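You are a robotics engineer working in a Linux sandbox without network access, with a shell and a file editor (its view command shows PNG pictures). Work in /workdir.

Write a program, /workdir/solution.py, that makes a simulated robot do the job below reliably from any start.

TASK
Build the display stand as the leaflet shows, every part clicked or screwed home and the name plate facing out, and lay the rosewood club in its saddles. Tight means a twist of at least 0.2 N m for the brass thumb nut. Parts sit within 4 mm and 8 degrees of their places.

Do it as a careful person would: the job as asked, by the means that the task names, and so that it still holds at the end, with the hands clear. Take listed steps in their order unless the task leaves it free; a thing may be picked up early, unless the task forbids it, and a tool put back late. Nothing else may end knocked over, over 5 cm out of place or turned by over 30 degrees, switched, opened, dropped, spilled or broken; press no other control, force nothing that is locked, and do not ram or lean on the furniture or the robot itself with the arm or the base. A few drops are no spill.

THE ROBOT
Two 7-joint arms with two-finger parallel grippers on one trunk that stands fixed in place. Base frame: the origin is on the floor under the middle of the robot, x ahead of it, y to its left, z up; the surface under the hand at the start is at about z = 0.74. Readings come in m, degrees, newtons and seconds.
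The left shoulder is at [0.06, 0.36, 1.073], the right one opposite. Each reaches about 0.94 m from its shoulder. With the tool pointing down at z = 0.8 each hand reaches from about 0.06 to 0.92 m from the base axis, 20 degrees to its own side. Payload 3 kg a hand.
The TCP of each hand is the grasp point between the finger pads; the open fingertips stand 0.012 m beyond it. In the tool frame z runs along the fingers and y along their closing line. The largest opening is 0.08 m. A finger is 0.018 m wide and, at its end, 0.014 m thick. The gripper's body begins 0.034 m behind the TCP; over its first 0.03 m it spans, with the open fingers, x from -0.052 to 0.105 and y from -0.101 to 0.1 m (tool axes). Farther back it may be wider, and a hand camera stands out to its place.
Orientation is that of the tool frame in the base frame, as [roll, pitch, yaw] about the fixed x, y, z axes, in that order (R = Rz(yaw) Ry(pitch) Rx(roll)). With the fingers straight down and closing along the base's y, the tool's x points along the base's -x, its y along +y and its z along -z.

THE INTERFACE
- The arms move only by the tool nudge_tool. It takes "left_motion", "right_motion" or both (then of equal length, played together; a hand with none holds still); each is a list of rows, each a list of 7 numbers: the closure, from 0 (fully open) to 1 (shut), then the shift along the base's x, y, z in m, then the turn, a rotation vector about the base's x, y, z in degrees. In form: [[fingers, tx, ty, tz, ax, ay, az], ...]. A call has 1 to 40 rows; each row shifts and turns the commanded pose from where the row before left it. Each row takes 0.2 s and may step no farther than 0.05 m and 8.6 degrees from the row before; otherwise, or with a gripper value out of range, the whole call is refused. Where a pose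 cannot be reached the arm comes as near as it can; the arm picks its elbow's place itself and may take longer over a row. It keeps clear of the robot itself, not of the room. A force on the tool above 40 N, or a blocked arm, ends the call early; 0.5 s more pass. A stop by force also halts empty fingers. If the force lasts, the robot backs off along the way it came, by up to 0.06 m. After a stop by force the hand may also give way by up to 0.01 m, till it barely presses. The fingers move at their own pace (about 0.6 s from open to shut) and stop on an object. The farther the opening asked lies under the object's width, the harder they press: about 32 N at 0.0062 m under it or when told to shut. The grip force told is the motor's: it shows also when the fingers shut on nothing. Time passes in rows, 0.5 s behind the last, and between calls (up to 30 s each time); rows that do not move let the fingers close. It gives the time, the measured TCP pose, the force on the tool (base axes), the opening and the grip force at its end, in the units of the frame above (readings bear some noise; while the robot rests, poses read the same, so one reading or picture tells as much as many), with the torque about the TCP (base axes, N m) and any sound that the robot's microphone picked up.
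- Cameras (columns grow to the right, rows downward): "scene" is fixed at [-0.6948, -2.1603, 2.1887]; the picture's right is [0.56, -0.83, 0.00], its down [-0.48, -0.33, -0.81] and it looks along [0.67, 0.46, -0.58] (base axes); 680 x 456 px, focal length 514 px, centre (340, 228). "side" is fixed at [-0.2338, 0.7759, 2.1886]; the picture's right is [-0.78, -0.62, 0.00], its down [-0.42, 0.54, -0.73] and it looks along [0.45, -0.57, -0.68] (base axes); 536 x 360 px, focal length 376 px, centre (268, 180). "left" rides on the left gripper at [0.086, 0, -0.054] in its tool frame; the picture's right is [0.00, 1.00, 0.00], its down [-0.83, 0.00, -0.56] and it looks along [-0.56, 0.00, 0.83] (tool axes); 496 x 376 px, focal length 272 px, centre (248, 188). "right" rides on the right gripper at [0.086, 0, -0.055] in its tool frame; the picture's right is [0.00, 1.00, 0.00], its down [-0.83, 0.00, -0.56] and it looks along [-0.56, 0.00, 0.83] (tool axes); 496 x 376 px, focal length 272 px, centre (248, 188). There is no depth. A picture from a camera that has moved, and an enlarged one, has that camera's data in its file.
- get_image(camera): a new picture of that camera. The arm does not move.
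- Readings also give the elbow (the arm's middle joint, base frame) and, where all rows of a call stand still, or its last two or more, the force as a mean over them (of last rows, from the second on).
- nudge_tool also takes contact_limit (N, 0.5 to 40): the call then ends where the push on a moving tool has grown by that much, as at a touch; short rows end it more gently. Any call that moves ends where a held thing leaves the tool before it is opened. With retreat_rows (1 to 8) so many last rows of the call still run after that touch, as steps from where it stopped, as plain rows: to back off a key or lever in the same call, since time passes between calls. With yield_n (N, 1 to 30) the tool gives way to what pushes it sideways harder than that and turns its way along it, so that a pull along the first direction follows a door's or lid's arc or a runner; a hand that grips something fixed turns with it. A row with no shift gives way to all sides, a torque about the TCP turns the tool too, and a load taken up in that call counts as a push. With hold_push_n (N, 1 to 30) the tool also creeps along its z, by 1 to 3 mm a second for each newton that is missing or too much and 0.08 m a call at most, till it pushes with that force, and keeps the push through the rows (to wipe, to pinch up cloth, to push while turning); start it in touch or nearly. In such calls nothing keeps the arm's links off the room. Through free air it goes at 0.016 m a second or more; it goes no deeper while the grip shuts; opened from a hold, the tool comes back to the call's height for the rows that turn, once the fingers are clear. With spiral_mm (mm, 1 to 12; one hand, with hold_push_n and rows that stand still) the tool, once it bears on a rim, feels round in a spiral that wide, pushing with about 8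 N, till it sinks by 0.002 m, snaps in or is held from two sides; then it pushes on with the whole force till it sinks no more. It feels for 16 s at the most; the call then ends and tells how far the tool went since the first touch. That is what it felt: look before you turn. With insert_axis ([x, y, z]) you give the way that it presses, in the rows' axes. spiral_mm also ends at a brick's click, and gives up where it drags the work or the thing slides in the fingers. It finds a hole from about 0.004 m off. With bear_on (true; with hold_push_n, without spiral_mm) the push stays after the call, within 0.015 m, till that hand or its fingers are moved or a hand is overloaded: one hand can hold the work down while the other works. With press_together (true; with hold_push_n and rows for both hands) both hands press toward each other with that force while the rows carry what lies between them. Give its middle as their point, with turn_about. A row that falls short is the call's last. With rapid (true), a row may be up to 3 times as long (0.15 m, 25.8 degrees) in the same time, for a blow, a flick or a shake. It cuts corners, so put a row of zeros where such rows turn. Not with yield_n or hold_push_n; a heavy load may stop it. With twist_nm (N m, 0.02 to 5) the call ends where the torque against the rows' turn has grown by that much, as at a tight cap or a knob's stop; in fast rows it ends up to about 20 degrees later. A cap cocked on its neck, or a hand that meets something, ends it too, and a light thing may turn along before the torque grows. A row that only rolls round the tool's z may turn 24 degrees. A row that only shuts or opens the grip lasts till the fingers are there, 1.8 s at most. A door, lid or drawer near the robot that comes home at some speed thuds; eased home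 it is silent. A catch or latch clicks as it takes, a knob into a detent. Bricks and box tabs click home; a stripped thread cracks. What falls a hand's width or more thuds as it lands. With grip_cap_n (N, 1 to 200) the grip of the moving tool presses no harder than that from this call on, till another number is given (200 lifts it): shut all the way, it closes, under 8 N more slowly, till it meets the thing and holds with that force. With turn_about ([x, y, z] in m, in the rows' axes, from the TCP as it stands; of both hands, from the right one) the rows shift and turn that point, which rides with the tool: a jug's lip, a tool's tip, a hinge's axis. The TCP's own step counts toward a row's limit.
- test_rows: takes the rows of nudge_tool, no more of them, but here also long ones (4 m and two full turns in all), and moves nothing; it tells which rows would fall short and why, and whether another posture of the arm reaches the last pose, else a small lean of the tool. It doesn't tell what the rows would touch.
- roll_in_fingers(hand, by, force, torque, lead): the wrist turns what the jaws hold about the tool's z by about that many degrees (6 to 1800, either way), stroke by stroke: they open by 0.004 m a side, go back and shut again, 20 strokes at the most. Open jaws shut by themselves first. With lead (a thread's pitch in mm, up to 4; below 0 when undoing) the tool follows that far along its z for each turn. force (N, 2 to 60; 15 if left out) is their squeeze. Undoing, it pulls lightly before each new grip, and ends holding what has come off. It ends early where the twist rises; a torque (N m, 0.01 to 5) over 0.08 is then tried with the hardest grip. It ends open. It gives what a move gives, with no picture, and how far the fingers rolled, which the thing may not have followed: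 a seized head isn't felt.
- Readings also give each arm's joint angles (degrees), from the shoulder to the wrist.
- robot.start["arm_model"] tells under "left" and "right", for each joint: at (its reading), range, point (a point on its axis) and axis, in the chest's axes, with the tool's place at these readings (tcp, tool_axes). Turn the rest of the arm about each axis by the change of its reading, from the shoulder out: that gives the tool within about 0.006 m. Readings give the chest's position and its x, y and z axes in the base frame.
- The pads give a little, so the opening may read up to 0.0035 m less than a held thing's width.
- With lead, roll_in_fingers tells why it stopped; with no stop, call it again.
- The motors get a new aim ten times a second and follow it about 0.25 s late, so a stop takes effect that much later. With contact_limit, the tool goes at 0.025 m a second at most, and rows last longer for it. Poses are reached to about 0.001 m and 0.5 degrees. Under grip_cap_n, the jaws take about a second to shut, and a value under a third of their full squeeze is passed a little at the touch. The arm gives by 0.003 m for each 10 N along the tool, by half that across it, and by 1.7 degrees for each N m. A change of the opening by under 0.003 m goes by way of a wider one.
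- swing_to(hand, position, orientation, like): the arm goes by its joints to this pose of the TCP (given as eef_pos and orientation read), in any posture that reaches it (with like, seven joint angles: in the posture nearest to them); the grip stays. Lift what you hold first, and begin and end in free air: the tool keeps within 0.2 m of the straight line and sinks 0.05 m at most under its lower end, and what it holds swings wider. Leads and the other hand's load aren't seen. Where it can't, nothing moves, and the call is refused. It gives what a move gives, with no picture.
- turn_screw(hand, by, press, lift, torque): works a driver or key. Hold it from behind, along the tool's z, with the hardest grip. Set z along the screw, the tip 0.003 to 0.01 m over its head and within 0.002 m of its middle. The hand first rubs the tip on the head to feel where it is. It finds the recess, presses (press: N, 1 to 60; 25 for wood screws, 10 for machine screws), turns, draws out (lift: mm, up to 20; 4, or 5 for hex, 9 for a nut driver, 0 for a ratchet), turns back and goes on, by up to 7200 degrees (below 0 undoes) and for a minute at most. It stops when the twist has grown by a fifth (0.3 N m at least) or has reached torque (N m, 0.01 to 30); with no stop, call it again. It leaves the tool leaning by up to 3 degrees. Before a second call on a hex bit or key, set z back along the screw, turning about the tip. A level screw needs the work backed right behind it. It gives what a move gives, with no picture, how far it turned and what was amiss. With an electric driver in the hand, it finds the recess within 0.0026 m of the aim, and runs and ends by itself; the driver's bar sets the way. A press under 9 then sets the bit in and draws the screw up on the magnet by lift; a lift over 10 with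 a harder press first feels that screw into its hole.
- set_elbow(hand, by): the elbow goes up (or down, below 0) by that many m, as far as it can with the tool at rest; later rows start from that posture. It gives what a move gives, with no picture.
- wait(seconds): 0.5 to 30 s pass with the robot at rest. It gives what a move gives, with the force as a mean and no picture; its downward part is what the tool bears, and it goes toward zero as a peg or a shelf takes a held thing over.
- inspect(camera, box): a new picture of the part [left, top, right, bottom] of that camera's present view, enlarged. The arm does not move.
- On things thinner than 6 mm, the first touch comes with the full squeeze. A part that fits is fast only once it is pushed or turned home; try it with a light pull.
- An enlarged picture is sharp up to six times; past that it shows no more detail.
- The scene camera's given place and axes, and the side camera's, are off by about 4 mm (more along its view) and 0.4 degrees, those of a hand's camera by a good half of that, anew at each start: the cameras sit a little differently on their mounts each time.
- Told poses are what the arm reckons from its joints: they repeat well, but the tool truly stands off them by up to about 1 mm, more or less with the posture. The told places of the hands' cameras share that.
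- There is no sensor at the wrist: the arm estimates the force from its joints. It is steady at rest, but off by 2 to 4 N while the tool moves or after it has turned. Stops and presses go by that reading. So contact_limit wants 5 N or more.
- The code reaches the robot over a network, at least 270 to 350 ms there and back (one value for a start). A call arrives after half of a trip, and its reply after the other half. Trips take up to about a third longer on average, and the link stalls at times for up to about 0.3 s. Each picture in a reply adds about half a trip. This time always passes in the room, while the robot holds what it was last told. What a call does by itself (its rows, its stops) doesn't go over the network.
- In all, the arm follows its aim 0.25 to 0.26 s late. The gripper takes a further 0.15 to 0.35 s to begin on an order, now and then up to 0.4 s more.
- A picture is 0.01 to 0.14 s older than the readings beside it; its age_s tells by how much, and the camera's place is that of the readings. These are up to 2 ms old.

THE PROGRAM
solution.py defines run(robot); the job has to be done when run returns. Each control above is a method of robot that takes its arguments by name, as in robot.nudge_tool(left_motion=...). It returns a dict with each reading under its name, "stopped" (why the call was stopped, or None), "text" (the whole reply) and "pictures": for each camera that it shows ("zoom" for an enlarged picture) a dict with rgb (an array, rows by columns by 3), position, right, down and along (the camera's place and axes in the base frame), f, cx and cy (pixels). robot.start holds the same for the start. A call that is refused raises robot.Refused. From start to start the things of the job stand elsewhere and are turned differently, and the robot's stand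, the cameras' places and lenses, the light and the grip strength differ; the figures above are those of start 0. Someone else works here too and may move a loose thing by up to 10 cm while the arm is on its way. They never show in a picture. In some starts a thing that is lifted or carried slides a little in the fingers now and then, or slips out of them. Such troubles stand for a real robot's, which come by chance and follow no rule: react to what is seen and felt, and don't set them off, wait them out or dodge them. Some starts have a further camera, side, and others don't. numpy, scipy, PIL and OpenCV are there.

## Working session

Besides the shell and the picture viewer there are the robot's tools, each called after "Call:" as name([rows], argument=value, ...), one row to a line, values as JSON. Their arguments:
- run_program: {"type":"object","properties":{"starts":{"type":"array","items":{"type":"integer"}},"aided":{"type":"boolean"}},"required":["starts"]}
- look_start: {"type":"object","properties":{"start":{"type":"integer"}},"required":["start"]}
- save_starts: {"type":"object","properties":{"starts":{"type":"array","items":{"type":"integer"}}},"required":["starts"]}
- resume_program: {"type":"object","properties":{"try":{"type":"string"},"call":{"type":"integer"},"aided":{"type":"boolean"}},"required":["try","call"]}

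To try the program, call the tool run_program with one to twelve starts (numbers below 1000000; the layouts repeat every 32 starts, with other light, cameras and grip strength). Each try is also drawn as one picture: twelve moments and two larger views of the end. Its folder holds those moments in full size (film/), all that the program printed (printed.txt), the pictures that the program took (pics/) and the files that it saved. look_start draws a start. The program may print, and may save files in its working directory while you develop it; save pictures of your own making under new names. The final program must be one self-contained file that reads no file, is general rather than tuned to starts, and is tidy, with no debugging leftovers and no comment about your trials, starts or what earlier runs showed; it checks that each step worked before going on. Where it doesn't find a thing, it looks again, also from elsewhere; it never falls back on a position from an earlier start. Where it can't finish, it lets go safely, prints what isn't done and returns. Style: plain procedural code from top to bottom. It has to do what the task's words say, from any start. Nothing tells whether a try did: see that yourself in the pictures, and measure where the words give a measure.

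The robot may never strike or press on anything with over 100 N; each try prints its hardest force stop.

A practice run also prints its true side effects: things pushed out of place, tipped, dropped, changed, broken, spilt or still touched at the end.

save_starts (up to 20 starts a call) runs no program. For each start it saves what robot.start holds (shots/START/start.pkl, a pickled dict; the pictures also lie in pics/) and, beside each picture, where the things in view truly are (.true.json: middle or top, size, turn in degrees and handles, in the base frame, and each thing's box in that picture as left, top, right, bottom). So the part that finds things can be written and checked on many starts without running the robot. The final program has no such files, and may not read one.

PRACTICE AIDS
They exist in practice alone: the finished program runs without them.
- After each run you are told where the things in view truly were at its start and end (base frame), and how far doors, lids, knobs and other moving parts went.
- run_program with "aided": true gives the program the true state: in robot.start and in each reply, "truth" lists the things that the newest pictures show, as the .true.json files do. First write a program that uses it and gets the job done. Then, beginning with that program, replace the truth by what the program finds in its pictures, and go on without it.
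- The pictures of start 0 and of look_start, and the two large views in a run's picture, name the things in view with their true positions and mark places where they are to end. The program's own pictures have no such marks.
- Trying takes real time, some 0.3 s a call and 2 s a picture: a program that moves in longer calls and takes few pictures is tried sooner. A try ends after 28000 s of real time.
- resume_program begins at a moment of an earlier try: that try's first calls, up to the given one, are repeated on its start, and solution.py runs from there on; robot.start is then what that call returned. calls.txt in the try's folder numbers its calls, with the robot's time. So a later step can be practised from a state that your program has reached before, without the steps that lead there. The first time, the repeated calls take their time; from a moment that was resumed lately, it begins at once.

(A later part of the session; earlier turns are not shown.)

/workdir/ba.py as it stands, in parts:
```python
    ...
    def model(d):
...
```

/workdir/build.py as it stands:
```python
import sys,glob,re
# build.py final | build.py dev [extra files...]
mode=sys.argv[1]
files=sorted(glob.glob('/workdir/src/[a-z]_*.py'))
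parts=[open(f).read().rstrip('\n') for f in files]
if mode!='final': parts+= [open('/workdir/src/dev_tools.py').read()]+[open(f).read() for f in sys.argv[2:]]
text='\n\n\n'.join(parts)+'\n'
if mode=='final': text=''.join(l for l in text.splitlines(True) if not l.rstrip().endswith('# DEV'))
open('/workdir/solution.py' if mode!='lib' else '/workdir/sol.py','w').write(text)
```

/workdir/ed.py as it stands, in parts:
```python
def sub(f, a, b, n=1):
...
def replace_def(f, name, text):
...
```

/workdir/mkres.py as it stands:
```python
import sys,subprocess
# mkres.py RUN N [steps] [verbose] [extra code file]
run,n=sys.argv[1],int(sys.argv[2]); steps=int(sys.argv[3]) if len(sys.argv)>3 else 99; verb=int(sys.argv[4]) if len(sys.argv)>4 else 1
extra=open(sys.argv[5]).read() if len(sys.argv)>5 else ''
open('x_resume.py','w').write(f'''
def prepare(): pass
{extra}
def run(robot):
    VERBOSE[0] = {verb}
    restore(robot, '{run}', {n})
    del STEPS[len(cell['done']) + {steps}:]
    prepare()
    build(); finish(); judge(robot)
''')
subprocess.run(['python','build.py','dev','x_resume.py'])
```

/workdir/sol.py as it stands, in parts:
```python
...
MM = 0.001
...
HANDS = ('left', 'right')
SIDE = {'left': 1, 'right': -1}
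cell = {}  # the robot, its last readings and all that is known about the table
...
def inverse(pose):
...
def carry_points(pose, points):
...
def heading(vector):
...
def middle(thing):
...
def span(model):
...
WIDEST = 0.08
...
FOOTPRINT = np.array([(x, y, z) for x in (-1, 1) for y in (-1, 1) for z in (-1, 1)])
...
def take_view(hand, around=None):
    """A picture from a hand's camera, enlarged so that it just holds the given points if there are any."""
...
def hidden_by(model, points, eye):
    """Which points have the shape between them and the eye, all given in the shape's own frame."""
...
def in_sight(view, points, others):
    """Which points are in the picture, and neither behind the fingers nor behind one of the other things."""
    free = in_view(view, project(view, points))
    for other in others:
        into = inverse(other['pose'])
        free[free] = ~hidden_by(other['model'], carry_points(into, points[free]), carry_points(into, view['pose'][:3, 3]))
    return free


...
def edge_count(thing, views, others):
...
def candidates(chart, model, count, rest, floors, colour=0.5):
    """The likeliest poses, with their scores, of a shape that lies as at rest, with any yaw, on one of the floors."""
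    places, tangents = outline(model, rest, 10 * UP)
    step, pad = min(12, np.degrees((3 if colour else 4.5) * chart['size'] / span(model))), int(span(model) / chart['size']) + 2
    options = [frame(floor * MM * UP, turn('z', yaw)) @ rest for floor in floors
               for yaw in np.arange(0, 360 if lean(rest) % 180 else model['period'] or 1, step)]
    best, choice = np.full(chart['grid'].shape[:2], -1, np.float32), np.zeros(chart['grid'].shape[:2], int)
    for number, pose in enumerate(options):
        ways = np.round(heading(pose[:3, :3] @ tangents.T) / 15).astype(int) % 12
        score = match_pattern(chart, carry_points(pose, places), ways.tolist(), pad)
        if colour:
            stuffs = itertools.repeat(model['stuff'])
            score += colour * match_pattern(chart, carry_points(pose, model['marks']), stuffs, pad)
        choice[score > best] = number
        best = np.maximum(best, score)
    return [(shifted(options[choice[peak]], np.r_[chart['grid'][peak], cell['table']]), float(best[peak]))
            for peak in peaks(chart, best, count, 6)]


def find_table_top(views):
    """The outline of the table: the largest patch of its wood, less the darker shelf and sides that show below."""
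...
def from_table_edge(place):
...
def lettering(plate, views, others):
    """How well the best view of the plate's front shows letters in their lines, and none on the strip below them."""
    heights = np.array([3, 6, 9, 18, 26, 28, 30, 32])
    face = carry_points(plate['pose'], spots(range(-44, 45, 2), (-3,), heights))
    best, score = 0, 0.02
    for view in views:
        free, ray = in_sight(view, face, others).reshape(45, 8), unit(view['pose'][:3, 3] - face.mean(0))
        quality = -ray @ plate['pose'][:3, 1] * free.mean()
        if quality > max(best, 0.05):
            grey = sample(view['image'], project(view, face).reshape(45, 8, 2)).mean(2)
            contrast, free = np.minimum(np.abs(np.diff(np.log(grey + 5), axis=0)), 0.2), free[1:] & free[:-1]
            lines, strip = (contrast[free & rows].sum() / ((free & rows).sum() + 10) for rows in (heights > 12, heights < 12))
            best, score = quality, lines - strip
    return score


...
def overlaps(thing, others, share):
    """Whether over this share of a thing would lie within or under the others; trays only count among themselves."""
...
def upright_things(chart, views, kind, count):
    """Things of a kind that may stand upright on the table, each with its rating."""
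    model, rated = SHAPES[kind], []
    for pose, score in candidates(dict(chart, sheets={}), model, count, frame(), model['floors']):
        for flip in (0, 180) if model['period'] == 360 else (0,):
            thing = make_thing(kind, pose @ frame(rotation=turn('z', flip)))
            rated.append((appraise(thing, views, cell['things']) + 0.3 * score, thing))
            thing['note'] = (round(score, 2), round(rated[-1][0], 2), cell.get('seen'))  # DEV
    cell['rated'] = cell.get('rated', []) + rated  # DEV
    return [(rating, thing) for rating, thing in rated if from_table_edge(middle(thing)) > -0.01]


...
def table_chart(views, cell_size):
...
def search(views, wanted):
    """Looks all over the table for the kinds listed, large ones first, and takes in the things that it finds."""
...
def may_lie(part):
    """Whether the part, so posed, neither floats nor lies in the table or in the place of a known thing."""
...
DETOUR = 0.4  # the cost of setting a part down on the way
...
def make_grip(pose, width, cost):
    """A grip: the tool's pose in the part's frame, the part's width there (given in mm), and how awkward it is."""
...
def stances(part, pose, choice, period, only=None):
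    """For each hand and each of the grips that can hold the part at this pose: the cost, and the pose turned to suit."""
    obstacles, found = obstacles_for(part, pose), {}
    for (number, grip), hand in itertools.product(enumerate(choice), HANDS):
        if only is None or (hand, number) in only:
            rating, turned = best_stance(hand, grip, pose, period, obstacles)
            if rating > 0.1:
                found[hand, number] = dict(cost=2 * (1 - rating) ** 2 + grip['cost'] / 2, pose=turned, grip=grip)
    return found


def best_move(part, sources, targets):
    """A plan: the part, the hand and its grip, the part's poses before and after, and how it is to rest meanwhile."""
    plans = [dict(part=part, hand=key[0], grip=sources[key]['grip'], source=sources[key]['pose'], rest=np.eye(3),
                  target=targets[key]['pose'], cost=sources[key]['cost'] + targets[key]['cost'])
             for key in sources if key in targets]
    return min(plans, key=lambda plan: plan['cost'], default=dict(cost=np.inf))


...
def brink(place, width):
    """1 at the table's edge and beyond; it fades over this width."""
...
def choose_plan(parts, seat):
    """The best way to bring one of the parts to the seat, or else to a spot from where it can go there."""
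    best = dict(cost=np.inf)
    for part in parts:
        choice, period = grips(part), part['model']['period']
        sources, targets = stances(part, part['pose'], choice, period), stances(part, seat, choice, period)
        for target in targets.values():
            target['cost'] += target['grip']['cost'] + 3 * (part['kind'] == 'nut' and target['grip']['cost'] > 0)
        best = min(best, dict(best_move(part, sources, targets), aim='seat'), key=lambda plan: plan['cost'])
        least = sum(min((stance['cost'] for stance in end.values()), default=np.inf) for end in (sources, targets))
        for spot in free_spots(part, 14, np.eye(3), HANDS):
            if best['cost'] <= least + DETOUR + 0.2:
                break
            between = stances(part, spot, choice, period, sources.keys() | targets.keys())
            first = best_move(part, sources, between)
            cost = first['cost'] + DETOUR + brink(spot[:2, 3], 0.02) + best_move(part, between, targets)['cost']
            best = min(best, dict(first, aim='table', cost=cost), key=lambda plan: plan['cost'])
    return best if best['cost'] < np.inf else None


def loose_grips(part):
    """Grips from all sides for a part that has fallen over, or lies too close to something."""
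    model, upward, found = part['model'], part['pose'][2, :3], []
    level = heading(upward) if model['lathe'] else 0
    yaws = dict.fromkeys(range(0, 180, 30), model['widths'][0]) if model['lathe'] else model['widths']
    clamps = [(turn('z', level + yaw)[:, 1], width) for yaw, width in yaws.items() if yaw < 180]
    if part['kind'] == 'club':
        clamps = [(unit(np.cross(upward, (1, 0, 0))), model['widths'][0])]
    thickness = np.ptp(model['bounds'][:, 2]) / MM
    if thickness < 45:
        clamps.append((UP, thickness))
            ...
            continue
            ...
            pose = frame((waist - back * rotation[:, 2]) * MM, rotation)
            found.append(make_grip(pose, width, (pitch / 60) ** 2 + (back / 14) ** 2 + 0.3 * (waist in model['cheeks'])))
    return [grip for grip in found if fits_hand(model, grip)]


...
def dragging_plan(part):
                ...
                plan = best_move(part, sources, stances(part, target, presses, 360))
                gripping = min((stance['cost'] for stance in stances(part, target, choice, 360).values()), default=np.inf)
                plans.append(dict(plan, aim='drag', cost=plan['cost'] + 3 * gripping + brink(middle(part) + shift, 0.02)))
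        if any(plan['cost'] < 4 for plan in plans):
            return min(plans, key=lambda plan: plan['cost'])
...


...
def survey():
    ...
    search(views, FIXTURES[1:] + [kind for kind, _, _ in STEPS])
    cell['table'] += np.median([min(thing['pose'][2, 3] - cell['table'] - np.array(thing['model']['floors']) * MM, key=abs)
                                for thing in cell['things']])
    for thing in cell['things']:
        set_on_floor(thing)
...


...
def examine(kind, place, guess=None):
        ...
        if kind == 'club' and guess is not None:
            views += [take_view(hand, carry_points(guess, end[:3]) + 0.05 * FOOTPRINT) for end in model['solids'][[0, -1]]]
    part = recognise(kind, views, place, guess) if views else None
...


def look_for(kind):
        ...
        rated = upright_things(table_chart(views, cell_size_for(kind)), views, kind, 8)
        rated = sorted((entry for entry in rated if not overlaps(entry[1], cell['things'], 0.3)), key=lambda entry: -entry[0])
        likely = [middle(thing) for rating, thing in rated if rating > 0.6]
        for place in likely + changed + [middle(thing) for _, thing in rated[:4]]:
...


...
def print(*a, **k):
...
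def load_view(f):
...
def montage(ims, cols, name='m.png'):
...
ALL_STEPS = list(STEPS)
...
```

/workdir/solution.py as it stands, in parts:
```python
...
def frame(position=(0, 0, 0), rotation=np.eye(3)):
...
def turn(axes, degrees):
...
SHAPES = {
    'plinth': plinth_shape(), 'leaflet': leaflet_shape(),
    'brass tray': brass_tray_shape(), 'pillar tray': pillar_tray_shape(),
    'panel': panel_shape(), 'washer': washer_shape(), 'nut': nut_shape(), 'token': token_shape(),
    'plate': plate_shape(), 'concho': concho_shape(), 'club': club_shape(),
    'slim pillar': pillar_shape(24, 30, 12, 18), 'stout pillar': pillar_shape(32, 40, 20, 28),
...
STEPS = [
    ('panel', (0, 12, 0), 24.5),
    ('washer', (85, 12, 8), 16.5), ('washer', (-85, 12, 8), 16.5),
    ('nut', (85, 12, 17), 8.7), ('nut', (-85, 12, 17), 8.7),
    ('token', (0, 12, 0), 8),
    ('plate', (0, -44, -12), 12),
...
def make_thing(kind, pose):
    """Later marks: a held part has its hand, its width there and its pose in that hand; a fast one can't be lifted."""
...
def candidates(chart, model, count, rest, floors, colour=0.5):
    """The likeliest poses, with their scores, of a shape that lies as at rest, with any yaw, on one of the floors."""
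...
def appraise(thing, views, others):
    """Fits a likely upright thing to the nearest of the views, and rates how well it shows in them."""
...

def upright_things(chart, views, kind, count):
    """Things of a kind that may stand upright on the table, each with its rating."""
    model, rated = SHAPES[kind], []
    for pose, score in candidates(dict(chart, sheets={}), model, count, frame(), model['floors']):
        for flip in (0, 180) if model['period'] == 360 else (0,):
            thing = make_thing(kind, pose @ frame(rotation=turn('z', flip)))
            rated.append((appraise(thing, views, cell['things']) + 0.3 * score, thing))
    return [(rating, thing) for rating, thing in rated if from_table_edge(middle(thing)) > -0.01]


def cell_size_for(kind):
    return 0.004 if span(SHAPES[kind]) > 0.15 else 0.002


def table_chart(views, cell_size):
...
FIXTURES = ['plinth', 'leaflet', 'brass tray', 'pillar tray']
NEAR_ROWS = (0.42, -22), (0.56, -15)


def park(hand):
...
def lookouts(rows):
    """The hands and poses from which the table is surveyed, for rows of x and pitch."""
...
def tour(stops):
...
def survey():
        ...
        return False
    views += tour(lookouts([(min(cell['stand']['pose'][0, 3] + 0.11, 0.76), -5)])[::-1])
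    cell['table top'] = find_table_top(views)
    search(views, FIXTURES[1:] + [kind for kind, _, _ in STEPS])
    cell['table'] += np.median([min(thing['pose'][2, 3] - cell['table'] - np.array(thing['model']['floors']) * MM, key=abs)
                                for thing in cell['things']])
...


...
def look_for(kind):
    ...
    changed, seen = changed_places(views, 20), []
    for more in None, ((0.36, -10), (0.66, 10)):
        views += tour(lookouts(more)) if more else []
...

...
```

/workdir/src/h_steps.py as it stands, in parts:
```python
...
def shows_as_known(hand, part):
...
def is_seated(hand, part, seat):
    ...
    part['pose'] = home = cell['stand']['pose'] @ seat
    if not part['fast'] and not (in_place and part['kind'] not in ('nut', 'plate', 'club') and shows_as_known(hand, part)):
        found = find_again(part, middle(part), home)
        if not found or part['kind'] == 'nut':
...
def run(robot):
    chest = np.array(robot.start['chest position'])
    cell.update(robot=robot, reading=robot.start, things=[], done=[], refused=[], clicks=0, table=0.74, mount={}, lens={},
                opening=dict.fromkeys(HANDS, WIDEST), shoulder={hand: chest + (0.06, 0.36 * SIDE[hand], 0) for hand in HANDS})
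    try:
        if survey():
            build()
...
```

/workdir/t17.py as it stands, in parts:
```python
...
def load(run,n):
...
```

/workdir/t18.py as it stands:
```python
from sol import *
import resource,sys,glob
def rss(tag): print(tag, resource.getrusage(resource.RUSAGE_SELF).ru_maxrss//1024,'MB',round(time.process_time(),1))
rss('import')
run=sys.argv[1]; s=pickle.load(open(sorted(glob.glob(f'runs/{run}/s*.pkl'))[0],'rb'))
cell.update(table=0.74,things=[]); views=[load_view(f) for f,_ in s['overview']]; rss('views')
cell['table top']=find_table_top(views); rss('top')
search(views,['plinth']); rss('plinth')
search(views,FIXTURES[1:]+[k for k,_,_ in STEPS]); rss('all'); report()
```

```bash
cd /workdir && python - <<'E'
from ed import *
sub('d',"""        free[free] = ~hidden_by(other['model'], carry_points(into, points[free]), carry_points(into, view['pose'][:3, 3]))""",
"""        eye = carry_points(into, view['pose'][:3, 3])
        free[free] = ~hidden_by(other['model'], carry_points(into, points[free]), eye)""")
sub('e',"""    step, pad = min(12, np.degrees((3 if colour else 4.5) * chart['size'] / span(model))), int(span(model) / chart['size']) + 2
""","""    length = span(model) / chart['size']
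    step, pad = min(12, np.degrees((3 if colour else 4.5) / length)), int(length) + 2
""")
sub('e',"""            lines, strip = (contrast[free & rows].sum() / ((free & rows).sum() + 10) for rows in (heights > 12, heights < 12))
""","""            lines, strip = (contrast[free & rows].sum() / ((free & rows).sum() + 10)
                            for rows in (heights > 12, heights < 12))
""")
sub('f','"""For each hand and each of the grips that can hold the part at this pose: the cost, and the pose turned to suit."""','"""For each hand and grip that can hold the part at this pose: the cost, and the pose turned to suit."""')
sub('f',"""            found.append(make_grip(pose, width, (pitch / 60) ** 2 + (back / 14) ** 2 + 0.3 * (waist in model['cheeks'])))""",
"""            cost = (pitch / 60) ** 2 + (back / 14) ** 2 + 0.3 * (waist in model['cheeks'])
            found.append(make_grip(pose, width, cost))""")
sub('f',"""                gripping = min((stance['cost'] for stance in stances(part, target, choice, 360).values()), default=np.inf)
                plans.append(dict(plan, aim='drag', cost=plan['cost'] + 3 * gripping + brink(middle(part) + shift, 0.02)))
""","""                cost = 3 * least_cost(stances(part, target, choice, 360)) + brink(middle(part) + shift, 0.02)
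                plans.append(dict(plan, aim='drag', cost=plan['cost'] + cost))
""")
sub('f',"""        least = sum(min((stance['cost'] for stance in end.values()), default=np.inf) for end in (sources, targets))
""","")
sub('f',"best['cost'] <= least + DETOUR + 0.2","best['cost'] <= least_cost(sources) + least_cost(targets) + DETOUR + 0.2")
sub('f',"def best_move(","""def least_cost(found):
    return min((stance['cost'] for stance in found.values()), default=np.inf)


def best_move(""")
sub('g',"""    cell['table'] += np.median([min(thing['pose'][2, 3] - cell['table'] - np.array(thing['model']['floors']) * MM, key=abs)
                                for thing in cell['things']])
""","""    heights = [thing['pose'][2, 3] - np.array(thing['model']['floors']) * MM for thing in cell['things']]
    cell['table'] += np.median([min(options - cell['table'], key=abs) for options in heights])
""")
sub('g',"""            views += [take_view(hand, carry_points(guess, end[:3]) + 0.05 * FOOTPRINT) for end in model['solids'][[0, -1]]]""",
"""            views += [take_view(hand, end + 0.05 * FOOTPRINT) for end in carry_points(guess, model['solids'][[0, -1], :3])]""")
sub('g',"""            views += [take_view(hand, end + 0.05 * FOOTPRINT) for end in carry_points(guess, model['solids'][[0, -1], :3])]""",
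"""            ends = carry_points(guess, model['solids'][[0, -1], :3])
            views += [take_view(hand, end + 0.05 * FOOTPRINT) for end in ends]""")
sub('g',"""        rated = sorted((entry for entry in rated if not overlaps(entry[1], cell['things'], 0.3)), key=lambda entry: -entry[0])
""","""        rated = sorted((entry for entry in rated if may_lie(entry[1])), key=lambda entry: -entry[0])
""")
sub('h',"""    if not part['fast'] and not (in_place and part['kind'] not in ('nut', 'plate', 'club') and shows_as_known(hand, part)):
""","""    at_a_glance = in_place and part['kind'] not in ('nut', 'plate', 'club')
    if not part['fast'] and not (at_a_glance and shows_as_known(hand, part)):
""")
sub('h',"""    cell.update(robot=robot, reading=robot.start, things=[], done=[], refused=[], clicks=0, table=0.74, mount={}, lens={},
                opening=dict.fromkeys(HANDS, WIDEST), shoulder={hand: chest + (0.06, 0.36 * SIDE[hand], 0) for hand in HANDS})
""","""    cell.update(robot=robot, reading=robot.start, things=[], done=[], refused=[], clicks=0, table=0.74,
                mount={}, lens={}, opening=dict.fromkeys(HANDS, WIDEST),
                shoulder={hand: chest + (0.06, 0.36 * SIDE[hand], 0) for hand in HANDS})
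""")
E
python build.py final; python lint.py | grep -v "unused local"; python build.py lib; python t18.py 030_start98 | tail -25
```

```text
unused globals ['run']
long lines []
import 93 MB 0.6
views 150 MB 0.6
top 175 MB 1.1
plinth 175 MB 3.7
all 325 MB 22.3
table 0.74 top [ 0.352 -0.492] [1.152 0.768]
    plinth [593.8 138.4 763.1] -90.7 (0.68, 0.91)
    club [458.4 140.8 739.7] -90.0 (0.84, 0.97)
    panel [ 583.4 -180.   750.7] 0.1 (0.89, 0.93)
    leaflet [572.1 678.  740. ] 179.2 (0.72, 0.9)
    brass tray [ 558.  -222.3  738.9] -89.9 (0.62, 0.84)
    pillar tray [544.  495.4 738.1] -90.2 (0.68, 0.73)
    large saddle [559.2 462.1 744.3] 90.0 (0.9, 1.01)
    plate [429.4 494.4 743.4] -90.0 (0.91, 0.98)
    concho [ 465.4 -372.1  740.2] -0.0 (0.68, 0.98)
    concho [381.3  35.4 739.7] -0.0 (0.76, 0.96)
    nut [ 378.7 -240.9  741.1] -0.0 (0.76, 0.95)
    washer [730.8  -9.2 739.6] -0.0 (0.84, 0.95)
    nut [ 754.8 -147.   740.2] -0.0 (0.74, 0.95)
    washer [ 582.9 -365.3  740.9] -0.0 (0.81, 0.93)
    stout pillar [659.3 459.4 744.3] 90.0 (0.72, 0.81)
    slim pillar [768.8 397.4 740. ] 102.5 (0.54, 0.8)
    token [382.3  30.2 739.4] -131.1 (0.48, 0.45)
```

```bash
cd /workdir && head -20 runs/030_start98/log.txt; cat t18.py; python - <<'E'
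from sol import *
cell.update(table=0.74,things=[])
vs=[load_view(f'runs/030_start98/v{n:03d}.pkl') for n in range(4,25)]
print([(t['name'],t['centre'],t.get('yaw')) for v in vs[:3] for t in v['truth'] if 'leaf' in t['name'] or 'token' in t['name']])
montage([v['rgb'][:,:,::-1] for v in vs[:6]],3)
E
```

```text
table 0.7396878203832133 top [ 0.352 -0.492] [1.152 0.768]
    plinth [594.1 138.4 763.7] -90.7 (0.68, 0.91)
    club [458.4 140.8 739.7] -90.0 (0.84, 0.97)
    panel [ 583.4 -180.   750.7] 0.1 (0.89, 0.93)
    leaflet [572.1 678.  739.7] 179.2 (0.72, 0.9)
    brass tray [ 558.  -222.3  739.7] -89.9 (0.62, 0.84)
    pillar tray [544.  495.4 739.7] -90.2 (0.68, 0.73)
    large saddle [559.2 462.1 743.7] 90.0 (0.9, 1.01)
    plate [429.4 494.4 743.7] -90.0 (0.91, 0.98)
    concho [ 465.4 -372.1  739.7] -0.0 (0.68, 0.98)
    concho [381.3  35.4 739.7] -0.0 (0.76, 0.96)
    nut [ 378.7 -240.9  739.7] -0.0 (0.76, 0.95)
    washer [730.8  -9.2 739.7] -0.0 (0.84, 0.95)
    nut [ 754.8 -147.   739.7] -0.0 (0.74, 0.95)
    washer [ 582.9 -365.3  739.7] -0.0 (0.81, 0.93)
    stout pillar [659.3 459.4 743.7] 90.0 (0.72, 0.81)
    slim pillar [768.8 397.4 739.7] 102.5 (0.54, 0.8)
    token [382.3  30.2 739.7] -131.1 (0.48, 0.45)
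STEP panel (0, 12, 0) 98.1 15:55:09
   snapshot 53 
from sol import *
import resource,sys,glob
def rss(tag): print(tag, resource.getrusage(resource.RUSAGE_SELF).ru_maxrss//1024,'MB',round(time.process_time(),1))
rss('import')
run=sys.argv[1]; s=pickle.load(open(sorted(glob.glob(f'runs/{run}/s*.pkl'))[0],'rb'))
cell.update(table=0.74,things=[]); views=[load_view(f) for f,_ in s['overview']]; rss('views')
cell['table top']=find_table_top(views); rss('top')
search(views,['plinth']); rss('plinth')
search(views,FIXTURES[1:]+[k for k,_,_ in STEPS]); rss('all'); report()
[('wooden token', [0.503, 0.673, 0.751], -104.0), ('wooden token', [0.503, 0.673, 0.751], -104.0), ('wooden token', [0.503, 0.673, 0.751], -104.0)]
```

View /workdir/m.png

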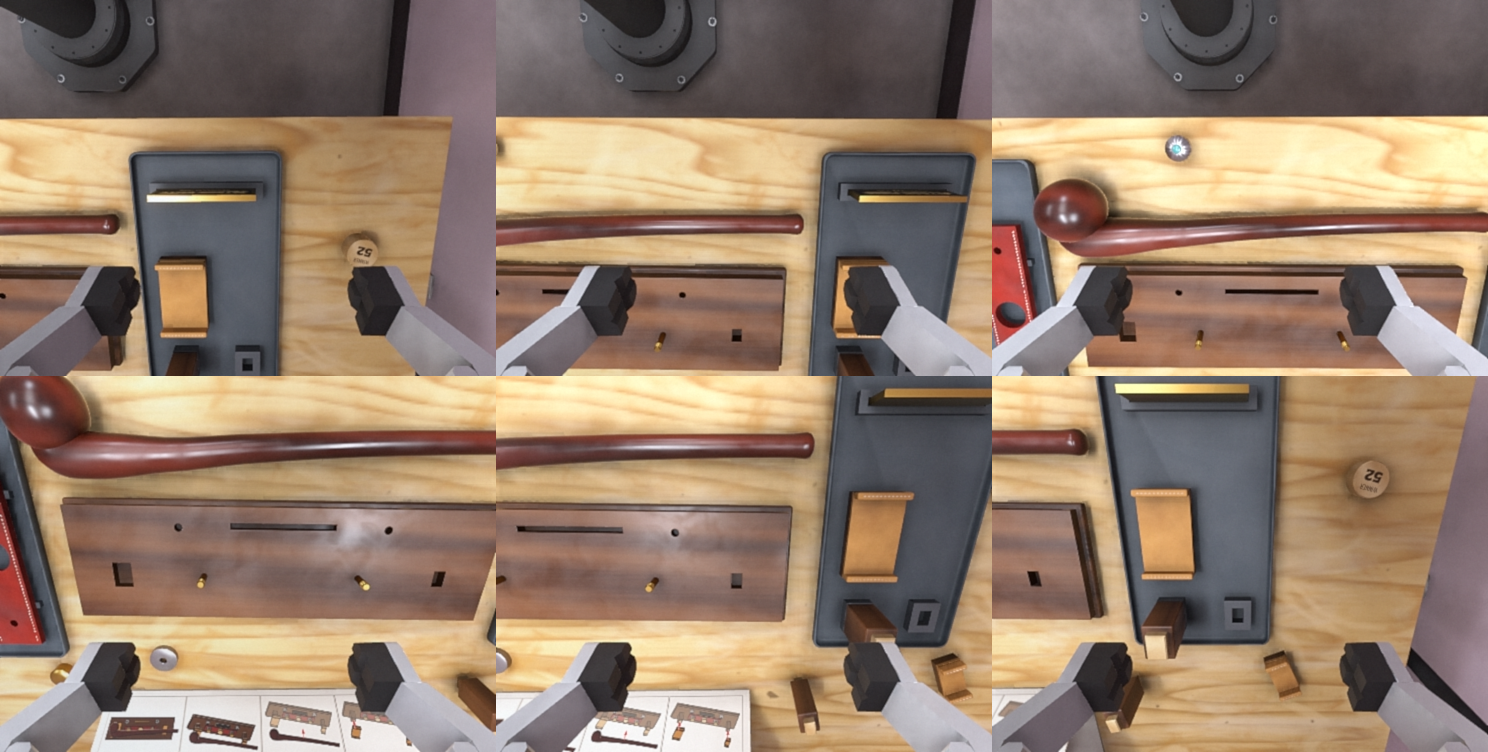

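```bash
cd /workdir && python - <<'E'
from sol import *
import glob
for d in sorted(glob.glob('runs/0[23]*/')):
    S=sorted(glob.glob(d+'s*.pkl'))
    if not S or int(S[0][-7:-4])>70: continue
    c=pickle.load(open(S[0],'rb')); P=c['stand']['pose']; L=[t for t in c['things'] if t['kind']=='leaflet']
    r=inverse(P)@L[0]['pose'] if L else None
    print(d[5:-1],len(c['things']),(r[:2,3].round(3),round(heading(r[:3,0])),L[0]['note'][:2]) if L else None,'minrating',min((t['note'][1],t['kind']) for t in c['things']))
E
```

```text
020_start66 18 (array([0.014, 0.285]), 1, (0.88, 0.98)) minrating (0.71, 'pillar tray')
022_start75 18 (array([-0.017,  0.233]), 11, (0.84, 0.99)) minrating (0.58, 'pillar tray')
022_start77 18 (array([0.039, 0.268]), 2, (0.84, 0.98)) minrating (0.69, 'brass tray')
023_start75 18 (array([-0.017,  0.233]), 11, (0.84, 1.02)) minrating (0.57, 'pillar tray')
023_start77 18 (array([0.042, 0.273]), -179, (0.83, 0.98)) minrating (0.68, 'pillar tray')
024_start103 18 (array([0.01 , 0.248]), -11, (0.83, 1.05)) minrating (0.6, 'pillar tray')
024_start77 18 (array([0.041, 0.273]), -178, (0.83, 0.97)) minrating (0.71, 'brass tray')
024_start85 18 (array([0.017, 0.248]), 2, (0.88, 1.03)) minrating (0.7, 'pillar tray')
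024_start86 18 (array([0.086, 0.262]), -7, (0.85, 1.05)) minrating (0.67, 'pillar tray')
030_start102 18 (array([-0.001,  0.256]), -2, (0.82, 1.02)) minrating (0.69, 'pillar tray')
030_start103 18 (array([0.01 , 0.248]), -11, (0.83, 1.06)) minrating (0.62, 'pillar tray')
030_start104 18 (array([0.001, 0.265]), 2, (0.83, 0.92)) minrating (0.58, 'pillar tray')
030_start77 18 (array([0.041, 0.273]), -178, (0.82, 0.98)) minrating (0.66, 'pillar tray')
030_start85 18 (array([0.008, 0.247]), -178, (0.88, 1.07)) minrating (0.6, 'slim pillar')
030_start92 18 (array([-0.018,  0.265]), 2, (0.82, 1.03)) minrating (0.65, 'pillar tray')
030_start96 18 (array([0.014, 0.233]), -5, (0.78, 1.01)) minrating (0.66, 'pillar tray')
030_start98 17 (array([-0.539, -0.028]), -90, (0.72, 0.9)) minrating (0.45, 'token')
031_start129 18 (array([-0.005,  0.245]), 1, (0.76, 0.96)) minrating (0.7, 'pillar tray')
031_start136 18 (array([0.001, 0.264]), 2, (0.85, 1.02)) minrating (0.57, 'pillar tray')
031_start139 18 (array([-0.019,  0.234]), 12, (0.78, 0.94)) minrating (0.61, 'pillar tray')
031_start141 18 (array([0.039, 0.27 ]), 2, (0.85, 0.98)) minrating (0.71, 'brass tray')
031_start144 18 (array([0.045, 0.249]), 3, (0.8, 0.98)) minrating (0.61, 'pillar tray')
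031_start147 18 (array([-0.006,  0.27 ]), 1, (0.83, 0.9)) minrating (0.7, 'pillar tray')
031_start150 18 (array([0.084, 0.263]), -7, (0.86, 0.94)) minrating (0.65, 'pillar tray')
031_start153 18 (array([0.012, 0.256]), -1, (0.8, 0.9)) minrating (0.69, 'pillar tray')
031_start158 18 (array([0.012, 0.265]), 10, (0.85, 1.01)) minrating (0.6, 'pillar tray')
032_start130 18 (array([0.022, 0.286]), 1, (0.85, 0.97)) minrating (0.69, 'pillar tray')
032_start132 18 (array([-0.015,  0.27 ]), 1, (0.84, 0.96)) minrating (0.59, 'pillar tray')
032_start134 18 (array([-0.001,  0.256]), -2, (0.82, 1.01)) minrating (0.69, 'brass tray')
032_start137 18 (array([0.01 , 0.267]), 4, (0.8, 1.05)) minrating (0.7, 'pillar tray')
032_start140 18 (array([0.041, 0.244]), -8, (0.79, 1.0)) minrating (0.66, 'brass tray')
032_start143 18 (array([0.026, 0.253]), -3, (0.89, 0.98)) minrating (0.64, 'pillar tray')
032_start146 18 (array([0.118, 0.261]), -2, (0.82, 1.02)) minrating (0.58, 'pillar tray')
032_start149 18 (array([0.009, 0.249]), 2, (0.87, 1.12)) minrating (0.59, 'nut')
032_start152 18 (array([0.025, 0.25 ]), -2, (0.8, 0.9)) minrating (0.66, 'concho')
032_start155 18 (array([0.019, 0.249]), 3, (0.86, 0.91)) minrating (0.57, 'pillar tray')
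```

```bash
cd /workdir && python - <<'E'
from ed import *
sub('e',"""    return [(rating, thing) for rating, thing in rated if from_table_edge(middle(thing)) > -0.01]
""","""    if kind == 'leaflet':  # it is set up to be read, so its back is turned away from the robot
        rated = [(rating, thing) for rating, thing in rated if thing['pose'][0, 1] > 0.5]
    return [(rating, thing) for rating, thing in rated if from_table_edge(middle(thing)) > -0.01]
""")
E
python build.py lib; cat > t25.py <<'E'
from sol import *
import glob,sys
for run in sys.argv[1:]:
    s=pickle.load(open(sorted(glob.glob(f'runs/{run}/s*.pkl'))[0],'rb')); cell.clear()
    cell.update(table=0.74,things=[]); views=[load_view(f'runs/{run}/'+os.path.basename(f)) for f,_ in s['overview']]
    cell['table top']=find_table_top(views); search(views,['plinth']); P=cell['things'][0]['pose']
    r=sorted(upright_things(table_chart(views,0.004),views,'leaflet',7),key=lambda e:-e[0])
    print(run,[(round(a,2),(inverse(P)@t['pose'])[:2,3].round(3).tolist(),round(heading((inverse(P)@t['pose'])[:3,0]))) for a,t in r[:4]])
E
python t25.py 030_start98 030_start77 030_start85 031_start129 030_start96; python t18.py 030_start98 | tail -19
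```

```text
030_start98 [(0.89, [0.014, 0.286], 2), (0.68, [-0.012, 0.284], 2), (0.31, [0.019, 0.097], 1), (0.3, [0.414, 0.451], 1)]
030_start77 [(0.93, [0.038, 0.271], 2), (0.69, [0.056, 0.271], 2), (0.55, [0.376, -0.163], 1), (0.13, [0.429, -0.169], 1)]
030_start85 [(1.02, [0.008, 0.249], 2), (0.98, [0.002, 0.414], 2), (0.85, [-0.006, 0.248], 2), (0.82, [0.037, 0.25], 2)]
031_start129 [(0.96, [-0.005, 0.245], 1), (0.28, [0.021, 0.055], 0)]
030_start96 [(1.01, [0.014, 0.233], -5), (0.79, [-0.004, 0.234], -5), (0.74, [0.033, 0.232], -5), (0.69, [-0.037, 0.237], -5)]
table 0.74 top [ 0.352 -0.492] [1.152 0.768]
    plinth [593.8 138.4 763.1] -90.7 (0.68, 0.91)
    club [458.4 140.8 739.7] -90.0 (0.84, 0.97)
    panel [ 583.4 -180.   750.7] 0.1 (0.89, 0.93)
    leaflet [879.2 120.8 739.3] -89.0 (0.85, 0.89)
    brass tray [ 558.  -222.3  738.9] -89.9 (0.62, 0.84)
    pillar tray [544.  495.4 738.1] -90.2 (0.68, 0.73)
    large saddle [559.2 462.1 744.3] 90.0 (0.9, 1.01)
    plate [429.4 494.4 743.4] -90.0 (0.91, 0.98)
    concho [ 465.4 -372.1  740.2] -0.0 (0.68, 0.98)
    token [502.4 672.9 740.1] -104.2 (0.75, 0.96)
    concho [381.3  35.4 739.7] -0.0 (0.76, 0.96)
    nut [ 378.7 -240.9  741.1] -0.0 (0.76, 0.95)
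    washer [730.8  -9.2 739.6] -0.0 (0.84, 0.95)
    nut [ 754.8 -147.   740.2] -0.0 (0.74, 0.95)
    washer [ 582.9 -365.3  740.9] -0.0 (0.81, 0.93)
    small saddle [752.3 598.6 740.8] 113.8 (0.62, 0.86)
    stout pillar [659.3 459.4 744.3] 90.0 (0.72, 0.81)
    slim pillar [768.8 397.4 740. ] 102.5 (0.54, 0.8)
```

```bash
cd /workdir && cat > t25.py <<'E'
from sol import *
import glob,sys
runs=sys.argv[1:] or [d[5:-1] for d in sorted(glob.glob('runs/03[012]*/')) if glob.glob(d+'s*.pkl')]
for run in runs:
    s=pickle.load(open(sorted(glob.glob(f'runs/{run}/s*.pkl'))[0],'rb')); cell.clear()
    cell.update(table=0.74,things=[s['stand']]); views=[load_view(f'runs/{run}/'+os.path.basename(f)) for f,_ in s['overview']]
    cell['table top']=s['table top']; P=s['stand']['pose']
    r=sorted(upright_things(table_chart(views,0.004),views,'leaflet',7),key=lambda e:-e[0])
    r=[r[0]]+[e for e in r if abs((inverse(r[0][1]['pose'])@e[1]['pose'])[1,3])>0.02][:1]
    print(run,[(round(a,2),t['note'][0],edge_count(t,views,cell['things']),(inverse(P)@t['pose'])[:2,3].round(3).tolist()) for a,t in r],flush=True)
E
python t25.py
```

```text
030_start102 [(1.02, 0.82, 402, [-0.001, 0.256]), (0.2, 0.74, 145, [-0.008, 0.06])]
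030_start103 [(1.06, 0.83, 317, [0.01, 0.248]), (0.13, 0.67, 204, [-0.021, 0.06])]
030_start104 [(0.92, 0.83, 461, [0.001, 0.265]), (0.29, 0.59, 160, [-0.024, 0.072])]
030_start77 [(0.93, 0.82, 192, [0.038, 0.271]), (0.55, 0.6, 443, [0.376, -0.163])]
030_start85 [(1.02, 0.88, 286, [0.008, 0.249]), (0.98, 0.65, 197, [0.002, 0.414])]
030_start92 [(1.03, 0.82, 327, [-0.018, 0.265]), (0.18, 0.75, 129, [-0.006, 0.076])]
030_start96 [(1.01, 0.78, 428, [0.014, 0.233]), (0.14, 0.6, 129, [0.004, 0.038])]
030_start98 [(0.89, 0.85, 516, [0.014, 0.285]), (0.3, 0.68, 187, [0.414, 0.451])]
031_start129 [(0.96, 0.76, 419, [-0.005, 0.245]), (0.22, 0.72, 133, [0.021, 0.055])]
031_start136 [(1.02, 0.85, 451, [0.001, 0.264]), (0.3, 0.66, 153, [-0.023, 0.072])]
031_start139 [(0.94, 0.78, 475, [-0.019, 0.234]), (0.04, 0.67, 189, [0.372, 0.441])]
031_start141 [(0.98, 0.85, 190, [0.039, 0.27]), (0.69, 0.64, 455, [0.159, -0.167])]
031_start144 [(0.98, 0.8, 463, [0.045, 0.249]), (0.19, 0.73, 198, [0.467, 0.388])]
031_start147 [(0.9, 0.83, 381, [-0.006, 0.27]), (0.21, 0.57, 124, [-0.006, 0.082])]
031_start150 [(0.94, 0.86, 435, [0.084, 0.263]), (-0.21, 0.66, 240, [0.058, 0.083])]
031_start153 [(0.9, 0.8, 411, [0.012, 0.256]), (0.19, 0.71, 142, [0.012, 0.066])]
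031_start158 [(1.01, 0.85, 456, [0.012, 0.265]), (-0.34, 0.54, 259, [0.035, 0.078])]
032_start130 [(0.97, 0.85, 513, [0.022, 0.286]), (0.24, 0.63, 220, [0.019, 0.096])]
032_start132 [(0.96, 0.84, 433, [-0.015, 0.27]), (0.68, 0.64, 275, [-0.016, 0.4])]
032_start134 [(1.01, 0.82, 399, [-0.001, 0.256]), (0.23, 0.74, 142, [-0.008, 0.06])]
032_start137 [(1.05, 0.8, 414, [0.01, 0.267]), (0.21, 0.67, 141, [0.01, 0.077])]
032_start140 [(1.0, 0.79, 396, [0.041, 0.244]), (0.21, 0.57, 160, [0.027, 0.053])]
032_start143 [(0.98, 0.89, 495, [0.026, 0.253]), (0.48, 0.66, 193, [0.02, 0.434])]
032_start146 [(1.02, 0.82, 457, [0.118, 0.261]), (0.17, 0.59, 185, [0.419, 0.432])]
032_start149 [(1.12, 0.87, 282, [0.009, 0.249]), (1.08, 0.66, 200, [0.004, 0.412])]
032_start152 [(0.9, 0.8, 406, [0.025, 0.25]), (0.19, 0.73, 142, [0.02, 0.061])]
032_start155 [(0.91, 0.86, 451, [0.019, 0.249]), (0.26, 0.61, 185, [0.433, 0.425])]
```

```bash
cd /workdir && python - <<'E'
from ed import *
replace_def('e','upright_things','''def upright_things(chart, views, kind, count):
    """Things of a kind that may stand upright on the table, each with its rating."""
    model, rated = SHAPES[kind], []
    for pose, score in candidates(dict(chart, sheets={}), model, count, frame(), model['floors']):
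        for flip in (0, 180) if model['period'] == 360 else (0,):
            thing = make_thing(kind, pose @ frame(rotation=turn('z', flip)))
            if kind != 'leaflet':
                rated.append((appraise(thing, views, cell['things']) + 0.3 * score, thing))
            elif thing['pose'][0, 1] > 0.5:  # it is set up to be read, so it faces the robot
                rated.append((appraise(thing, views, cell['things']) + score - 0.5, thing))
            thing['note'] = (round(score, 2), round(rated[-1][0], 2) if rated else 0, cell.get('seen'))  # DEV
    cell['rated'] = cell.get('rated', []) + rated  # DEV
    return [(rating, thing) for rating, thing in rated if from_table_edge(middle(thing)) > -0.01]
''')
sub('g',"""    views += tour(lookouts([(min(cell['stand']['pose'][0, 3] + 0.11, 0.76), -5)])[::-1])
    cell['table top'] = find_table_top(views)
    search(views, FIXTURES[1:] + [kind for kind, _, _ in STEPS])
""","""    lacking = FIXTURES[1:] + [kind for kind, _, _ in STEPS]
    for rows in [(min(cell['stand']['pose'][0, 3] + 0.11, 0.76), -5)], FURTHER_ROWS:
        if lacking:
            views += tour(lookouts(rows)[::-1])
            cell['table top'] = find_table_top(views)
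            for thing in search(views, lacking):
                lacking.remove(thing['kind'])
""")
sub('g',"NEAR_ROWS = (0.42, -22), (0.56, -15)\n","NEAR_ROWS = (0.42, -22), (0.56, -15)\nFURTHER_ROWS = (0.36, -10), (0.66, 10)\n")
sub('g',"for more in None, ((0.36, -10), (0.66, 10)):","for more in None, FURTHER_ROWS:")
E
cat > x_club.py <<'E'
def prepare():
    STEPS[:] = ALL_STEPS[:] = [ALL_STEPS[i] for i in (9, 10, 11, 12, 13)]
E
python mkres.py 032_start130 254 99 1 x_club.py; tail -12 solution.py; tail -3 runs/032_start130/calls.txt; sed -n 254,255p runs/032_start130/calls.txt | cut -c1-150
```

```text
def prepare(): pass
def prepare():
    STEPS[:] = ALL_STEPS[:] = [ALL_STEPS[i] for i in (9, 10, 11, 12, 13)]

def run(robot):
    VERBOSE[0] = 1
    restore(robot, '032_start130', 254)
    del STEPS[len(cell['done']) + 99:]
    prepare()
    build(); finish(); judge(robot)

257 627.9 s get_image
258 628.4 s get_image
259 628.9 s get_image
254 600.6 s inspect
255 627.0 s nudge_tool
```

Call:
resume_program(try="032_start130", call=254, aided=true)

```text
start 130: the program ran to its end; ended at 2651 s after 758 calls; force stops 0; side effects: stand concho on the floor; picture: runs/033_start130/film.png
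truly, at the start (base frame, m): walnut plinth middle [0.593, 0.138, 0.764], turned -91.0 degrees; red leather panel middle [0.583, -0.18, 0.755], turned 0.0 degrees; wooden token middle [0.503, 0.673, 0.751], turned -104.0 degrees; silver washer middle [0.73, -0.01, 0.744], turned 103.0 degrees; name plate middle [0.429, 0.494, 0.764], turned -90.0 degrees; silver washer middle [0.583, -0.365, 0.744], turned -114.0 degrees; rosewood club middle [0.458, 0.14, 0.774], turned -90.0 degrees; slim pillar middle [0.769, 0.397, 0.777], turned 102.0 degrees; brass thumb nut middle [0.754, -0.147, 0.748], turned -46.0 degrees; brass thumb nut middle [0.378, -0.241, 0.748], turned -47.0 degrees; stout pillar middle [0.659, 0.459, 0.782], turned -90.0 degrees; small saddle middle [0.753, 0.598, 0.752], turned 113.0 degrees; large saddle middle [0.559, 0.462, 0.756], turned -90.0 degrees; brass tray middle [0.558, -0.222, 0.747], turned -90.0 degrees; pillar tray middle [0.544, 0.494, 0.748], turned -90.0 degrees
truly, at the end (base frame, m): walnut plinth middle [0.661, 0.117, 0.764], turned -110.0 degrees; red leather panel middle [0.583, -0.18, 0.755], turned 0.0 degrees; wooden token middle [0.503, 0.673, 0.751], turned -104.0 degrees; name plate middle [0.429, 0.494, 0.764], turned -90.0 degrees; silver washer middle [0.583, -0.365, 0.744], turned -114.0 degrees; rosewood club middle [0.677, 0.134, 0.862], turned -110.0 degrees; slim pillar middle [0.733, 0.277, 0.79], turned 69.0 degrees; brass thumb nut middle [0.728, -0.117, 0.748], turned -31.0 degrees; brass thumb nut middle [0.378, -0.241, 0.748], turned -47.0 degrees; stout pillar middle [0.612, -0.051, 0.79], turned -110.0 degrees; small saddle middle [0.733, 0.277, 0.832], turned 70.0 degrees; silver concho middle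 [0.465, -0.372, 0.754], turned 58.0 degrees; large saddle middle [0.736, -0.086, 0.756], turned -143.0 degrees; pillar tray middle [0.544, 0.494, 0.748], turned -90.0 degrees
truly, parts that move: brown carton left bottom flap turns from 90 (shut) to 0 (open) degrees: 0 at the start, 0 to 0 on the way, 0 at the end; brown carton back bottom flap turns from 90 (shut) to 0 (open) degrees: 0 at the start, 0 to 0 on the way, 0 at the end
! SLIPPED club 268 [ 0.485  -0.0053  0.849 ] 0.0
! examine club [0.5869 0.0074] (array([ 0.6005, -0.0073,  0.7989]), 160)
! examine club [ 0.7795 -0.394 ] (array([ 0.7737, -0.3679,  0.784 ]), 148)
! SLIPPED club 332 [ 0.5189 -0.2414  0.8441] 0.0
! examine club [ 0.544 -0.126] (array([ 0.5705, -0.1278,  0.7582]), 6)
! examine club [ 0.5713 -0.1317] (array([ 0.5706, -0.1263,  0.7592]), 9)
! examine club [ 0.5723 -0.1311] (array([ 0.5706, -0.126 ,  0.7592]), 8)
! examine club [0.6785 0.1365] None
! examine club [0.382 0.036] (array([0.5911, 0.1654, 0.7619]), 26)
! examine club [0.5763 0.1678] (array([0.5944, 0.1567, 0.7578]), 46)
! examine club [0.5708 0.1604] (array([0.5944, 0.1556, 0.7578]), 47)
! examine club [0.4217 0.1378] (array([0.4301, 0.1461, 0.7476]), 4)
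! examine club [0.4314 0.1442] (array([0.4341, 0.1443, 0.7434]), 1)
! examine club [0.434  0.1431] (array([0.435 , 0.1446, 0.7437]), 1)
! examine club [0.6785 0.1371] (array([0.6795, 0.1363, 0.8279]), 1)
! examine club [0.6784 0.1372] (array([0.6793, 0.1367, 0.8274]), 1)
! examine club [0.6784 0.1368] (array([0.6793, 0.1373, 0.8274]), 1)
! examine club [0.6782 0.1369] (array([0.6798, 0.1367, 0.8273]), 1)
! examine club [0.6785 0.1371] (array([0.679 , 0.1361, 0.8281]), 1)
! examine club [0.6786 0.1368] (array([0.6783, 0.1358, 0.8272]), 1)
! examine club [0.6784 0.137 ] (array([0.679 , 0.1376, 0.8278]), 1)
! examine club [0.6785 0.1371] (array([0.6807, 0.1365, 0.8273]), 1)
! examine club [0.6784 0.1368] (array([0.6801, 0.1359, 0.8276]), 1)
! examine club [0.6785 0.1368] (array([0.6803, 0.1372, 0.8274]), 1)
! examine club [0.6787 0.1372] (array([0.6789, 0.1357, 0.8277]), 1)
! examine club [0.6785 0.1369] (array([0.6781, 0.1368, 0.8273]), 1)
! examine club [0.6787 0.1369] (array([0.6795, 0.1375, 0.8274]), 1)
Not done: club
! JUDGE ['large saddle off [ -9.9 127.9 -75.2] tilt 172 spin -33.0', 'club off [ 1.6  1.  -3.1] tilt 3 spin 0.0']
```

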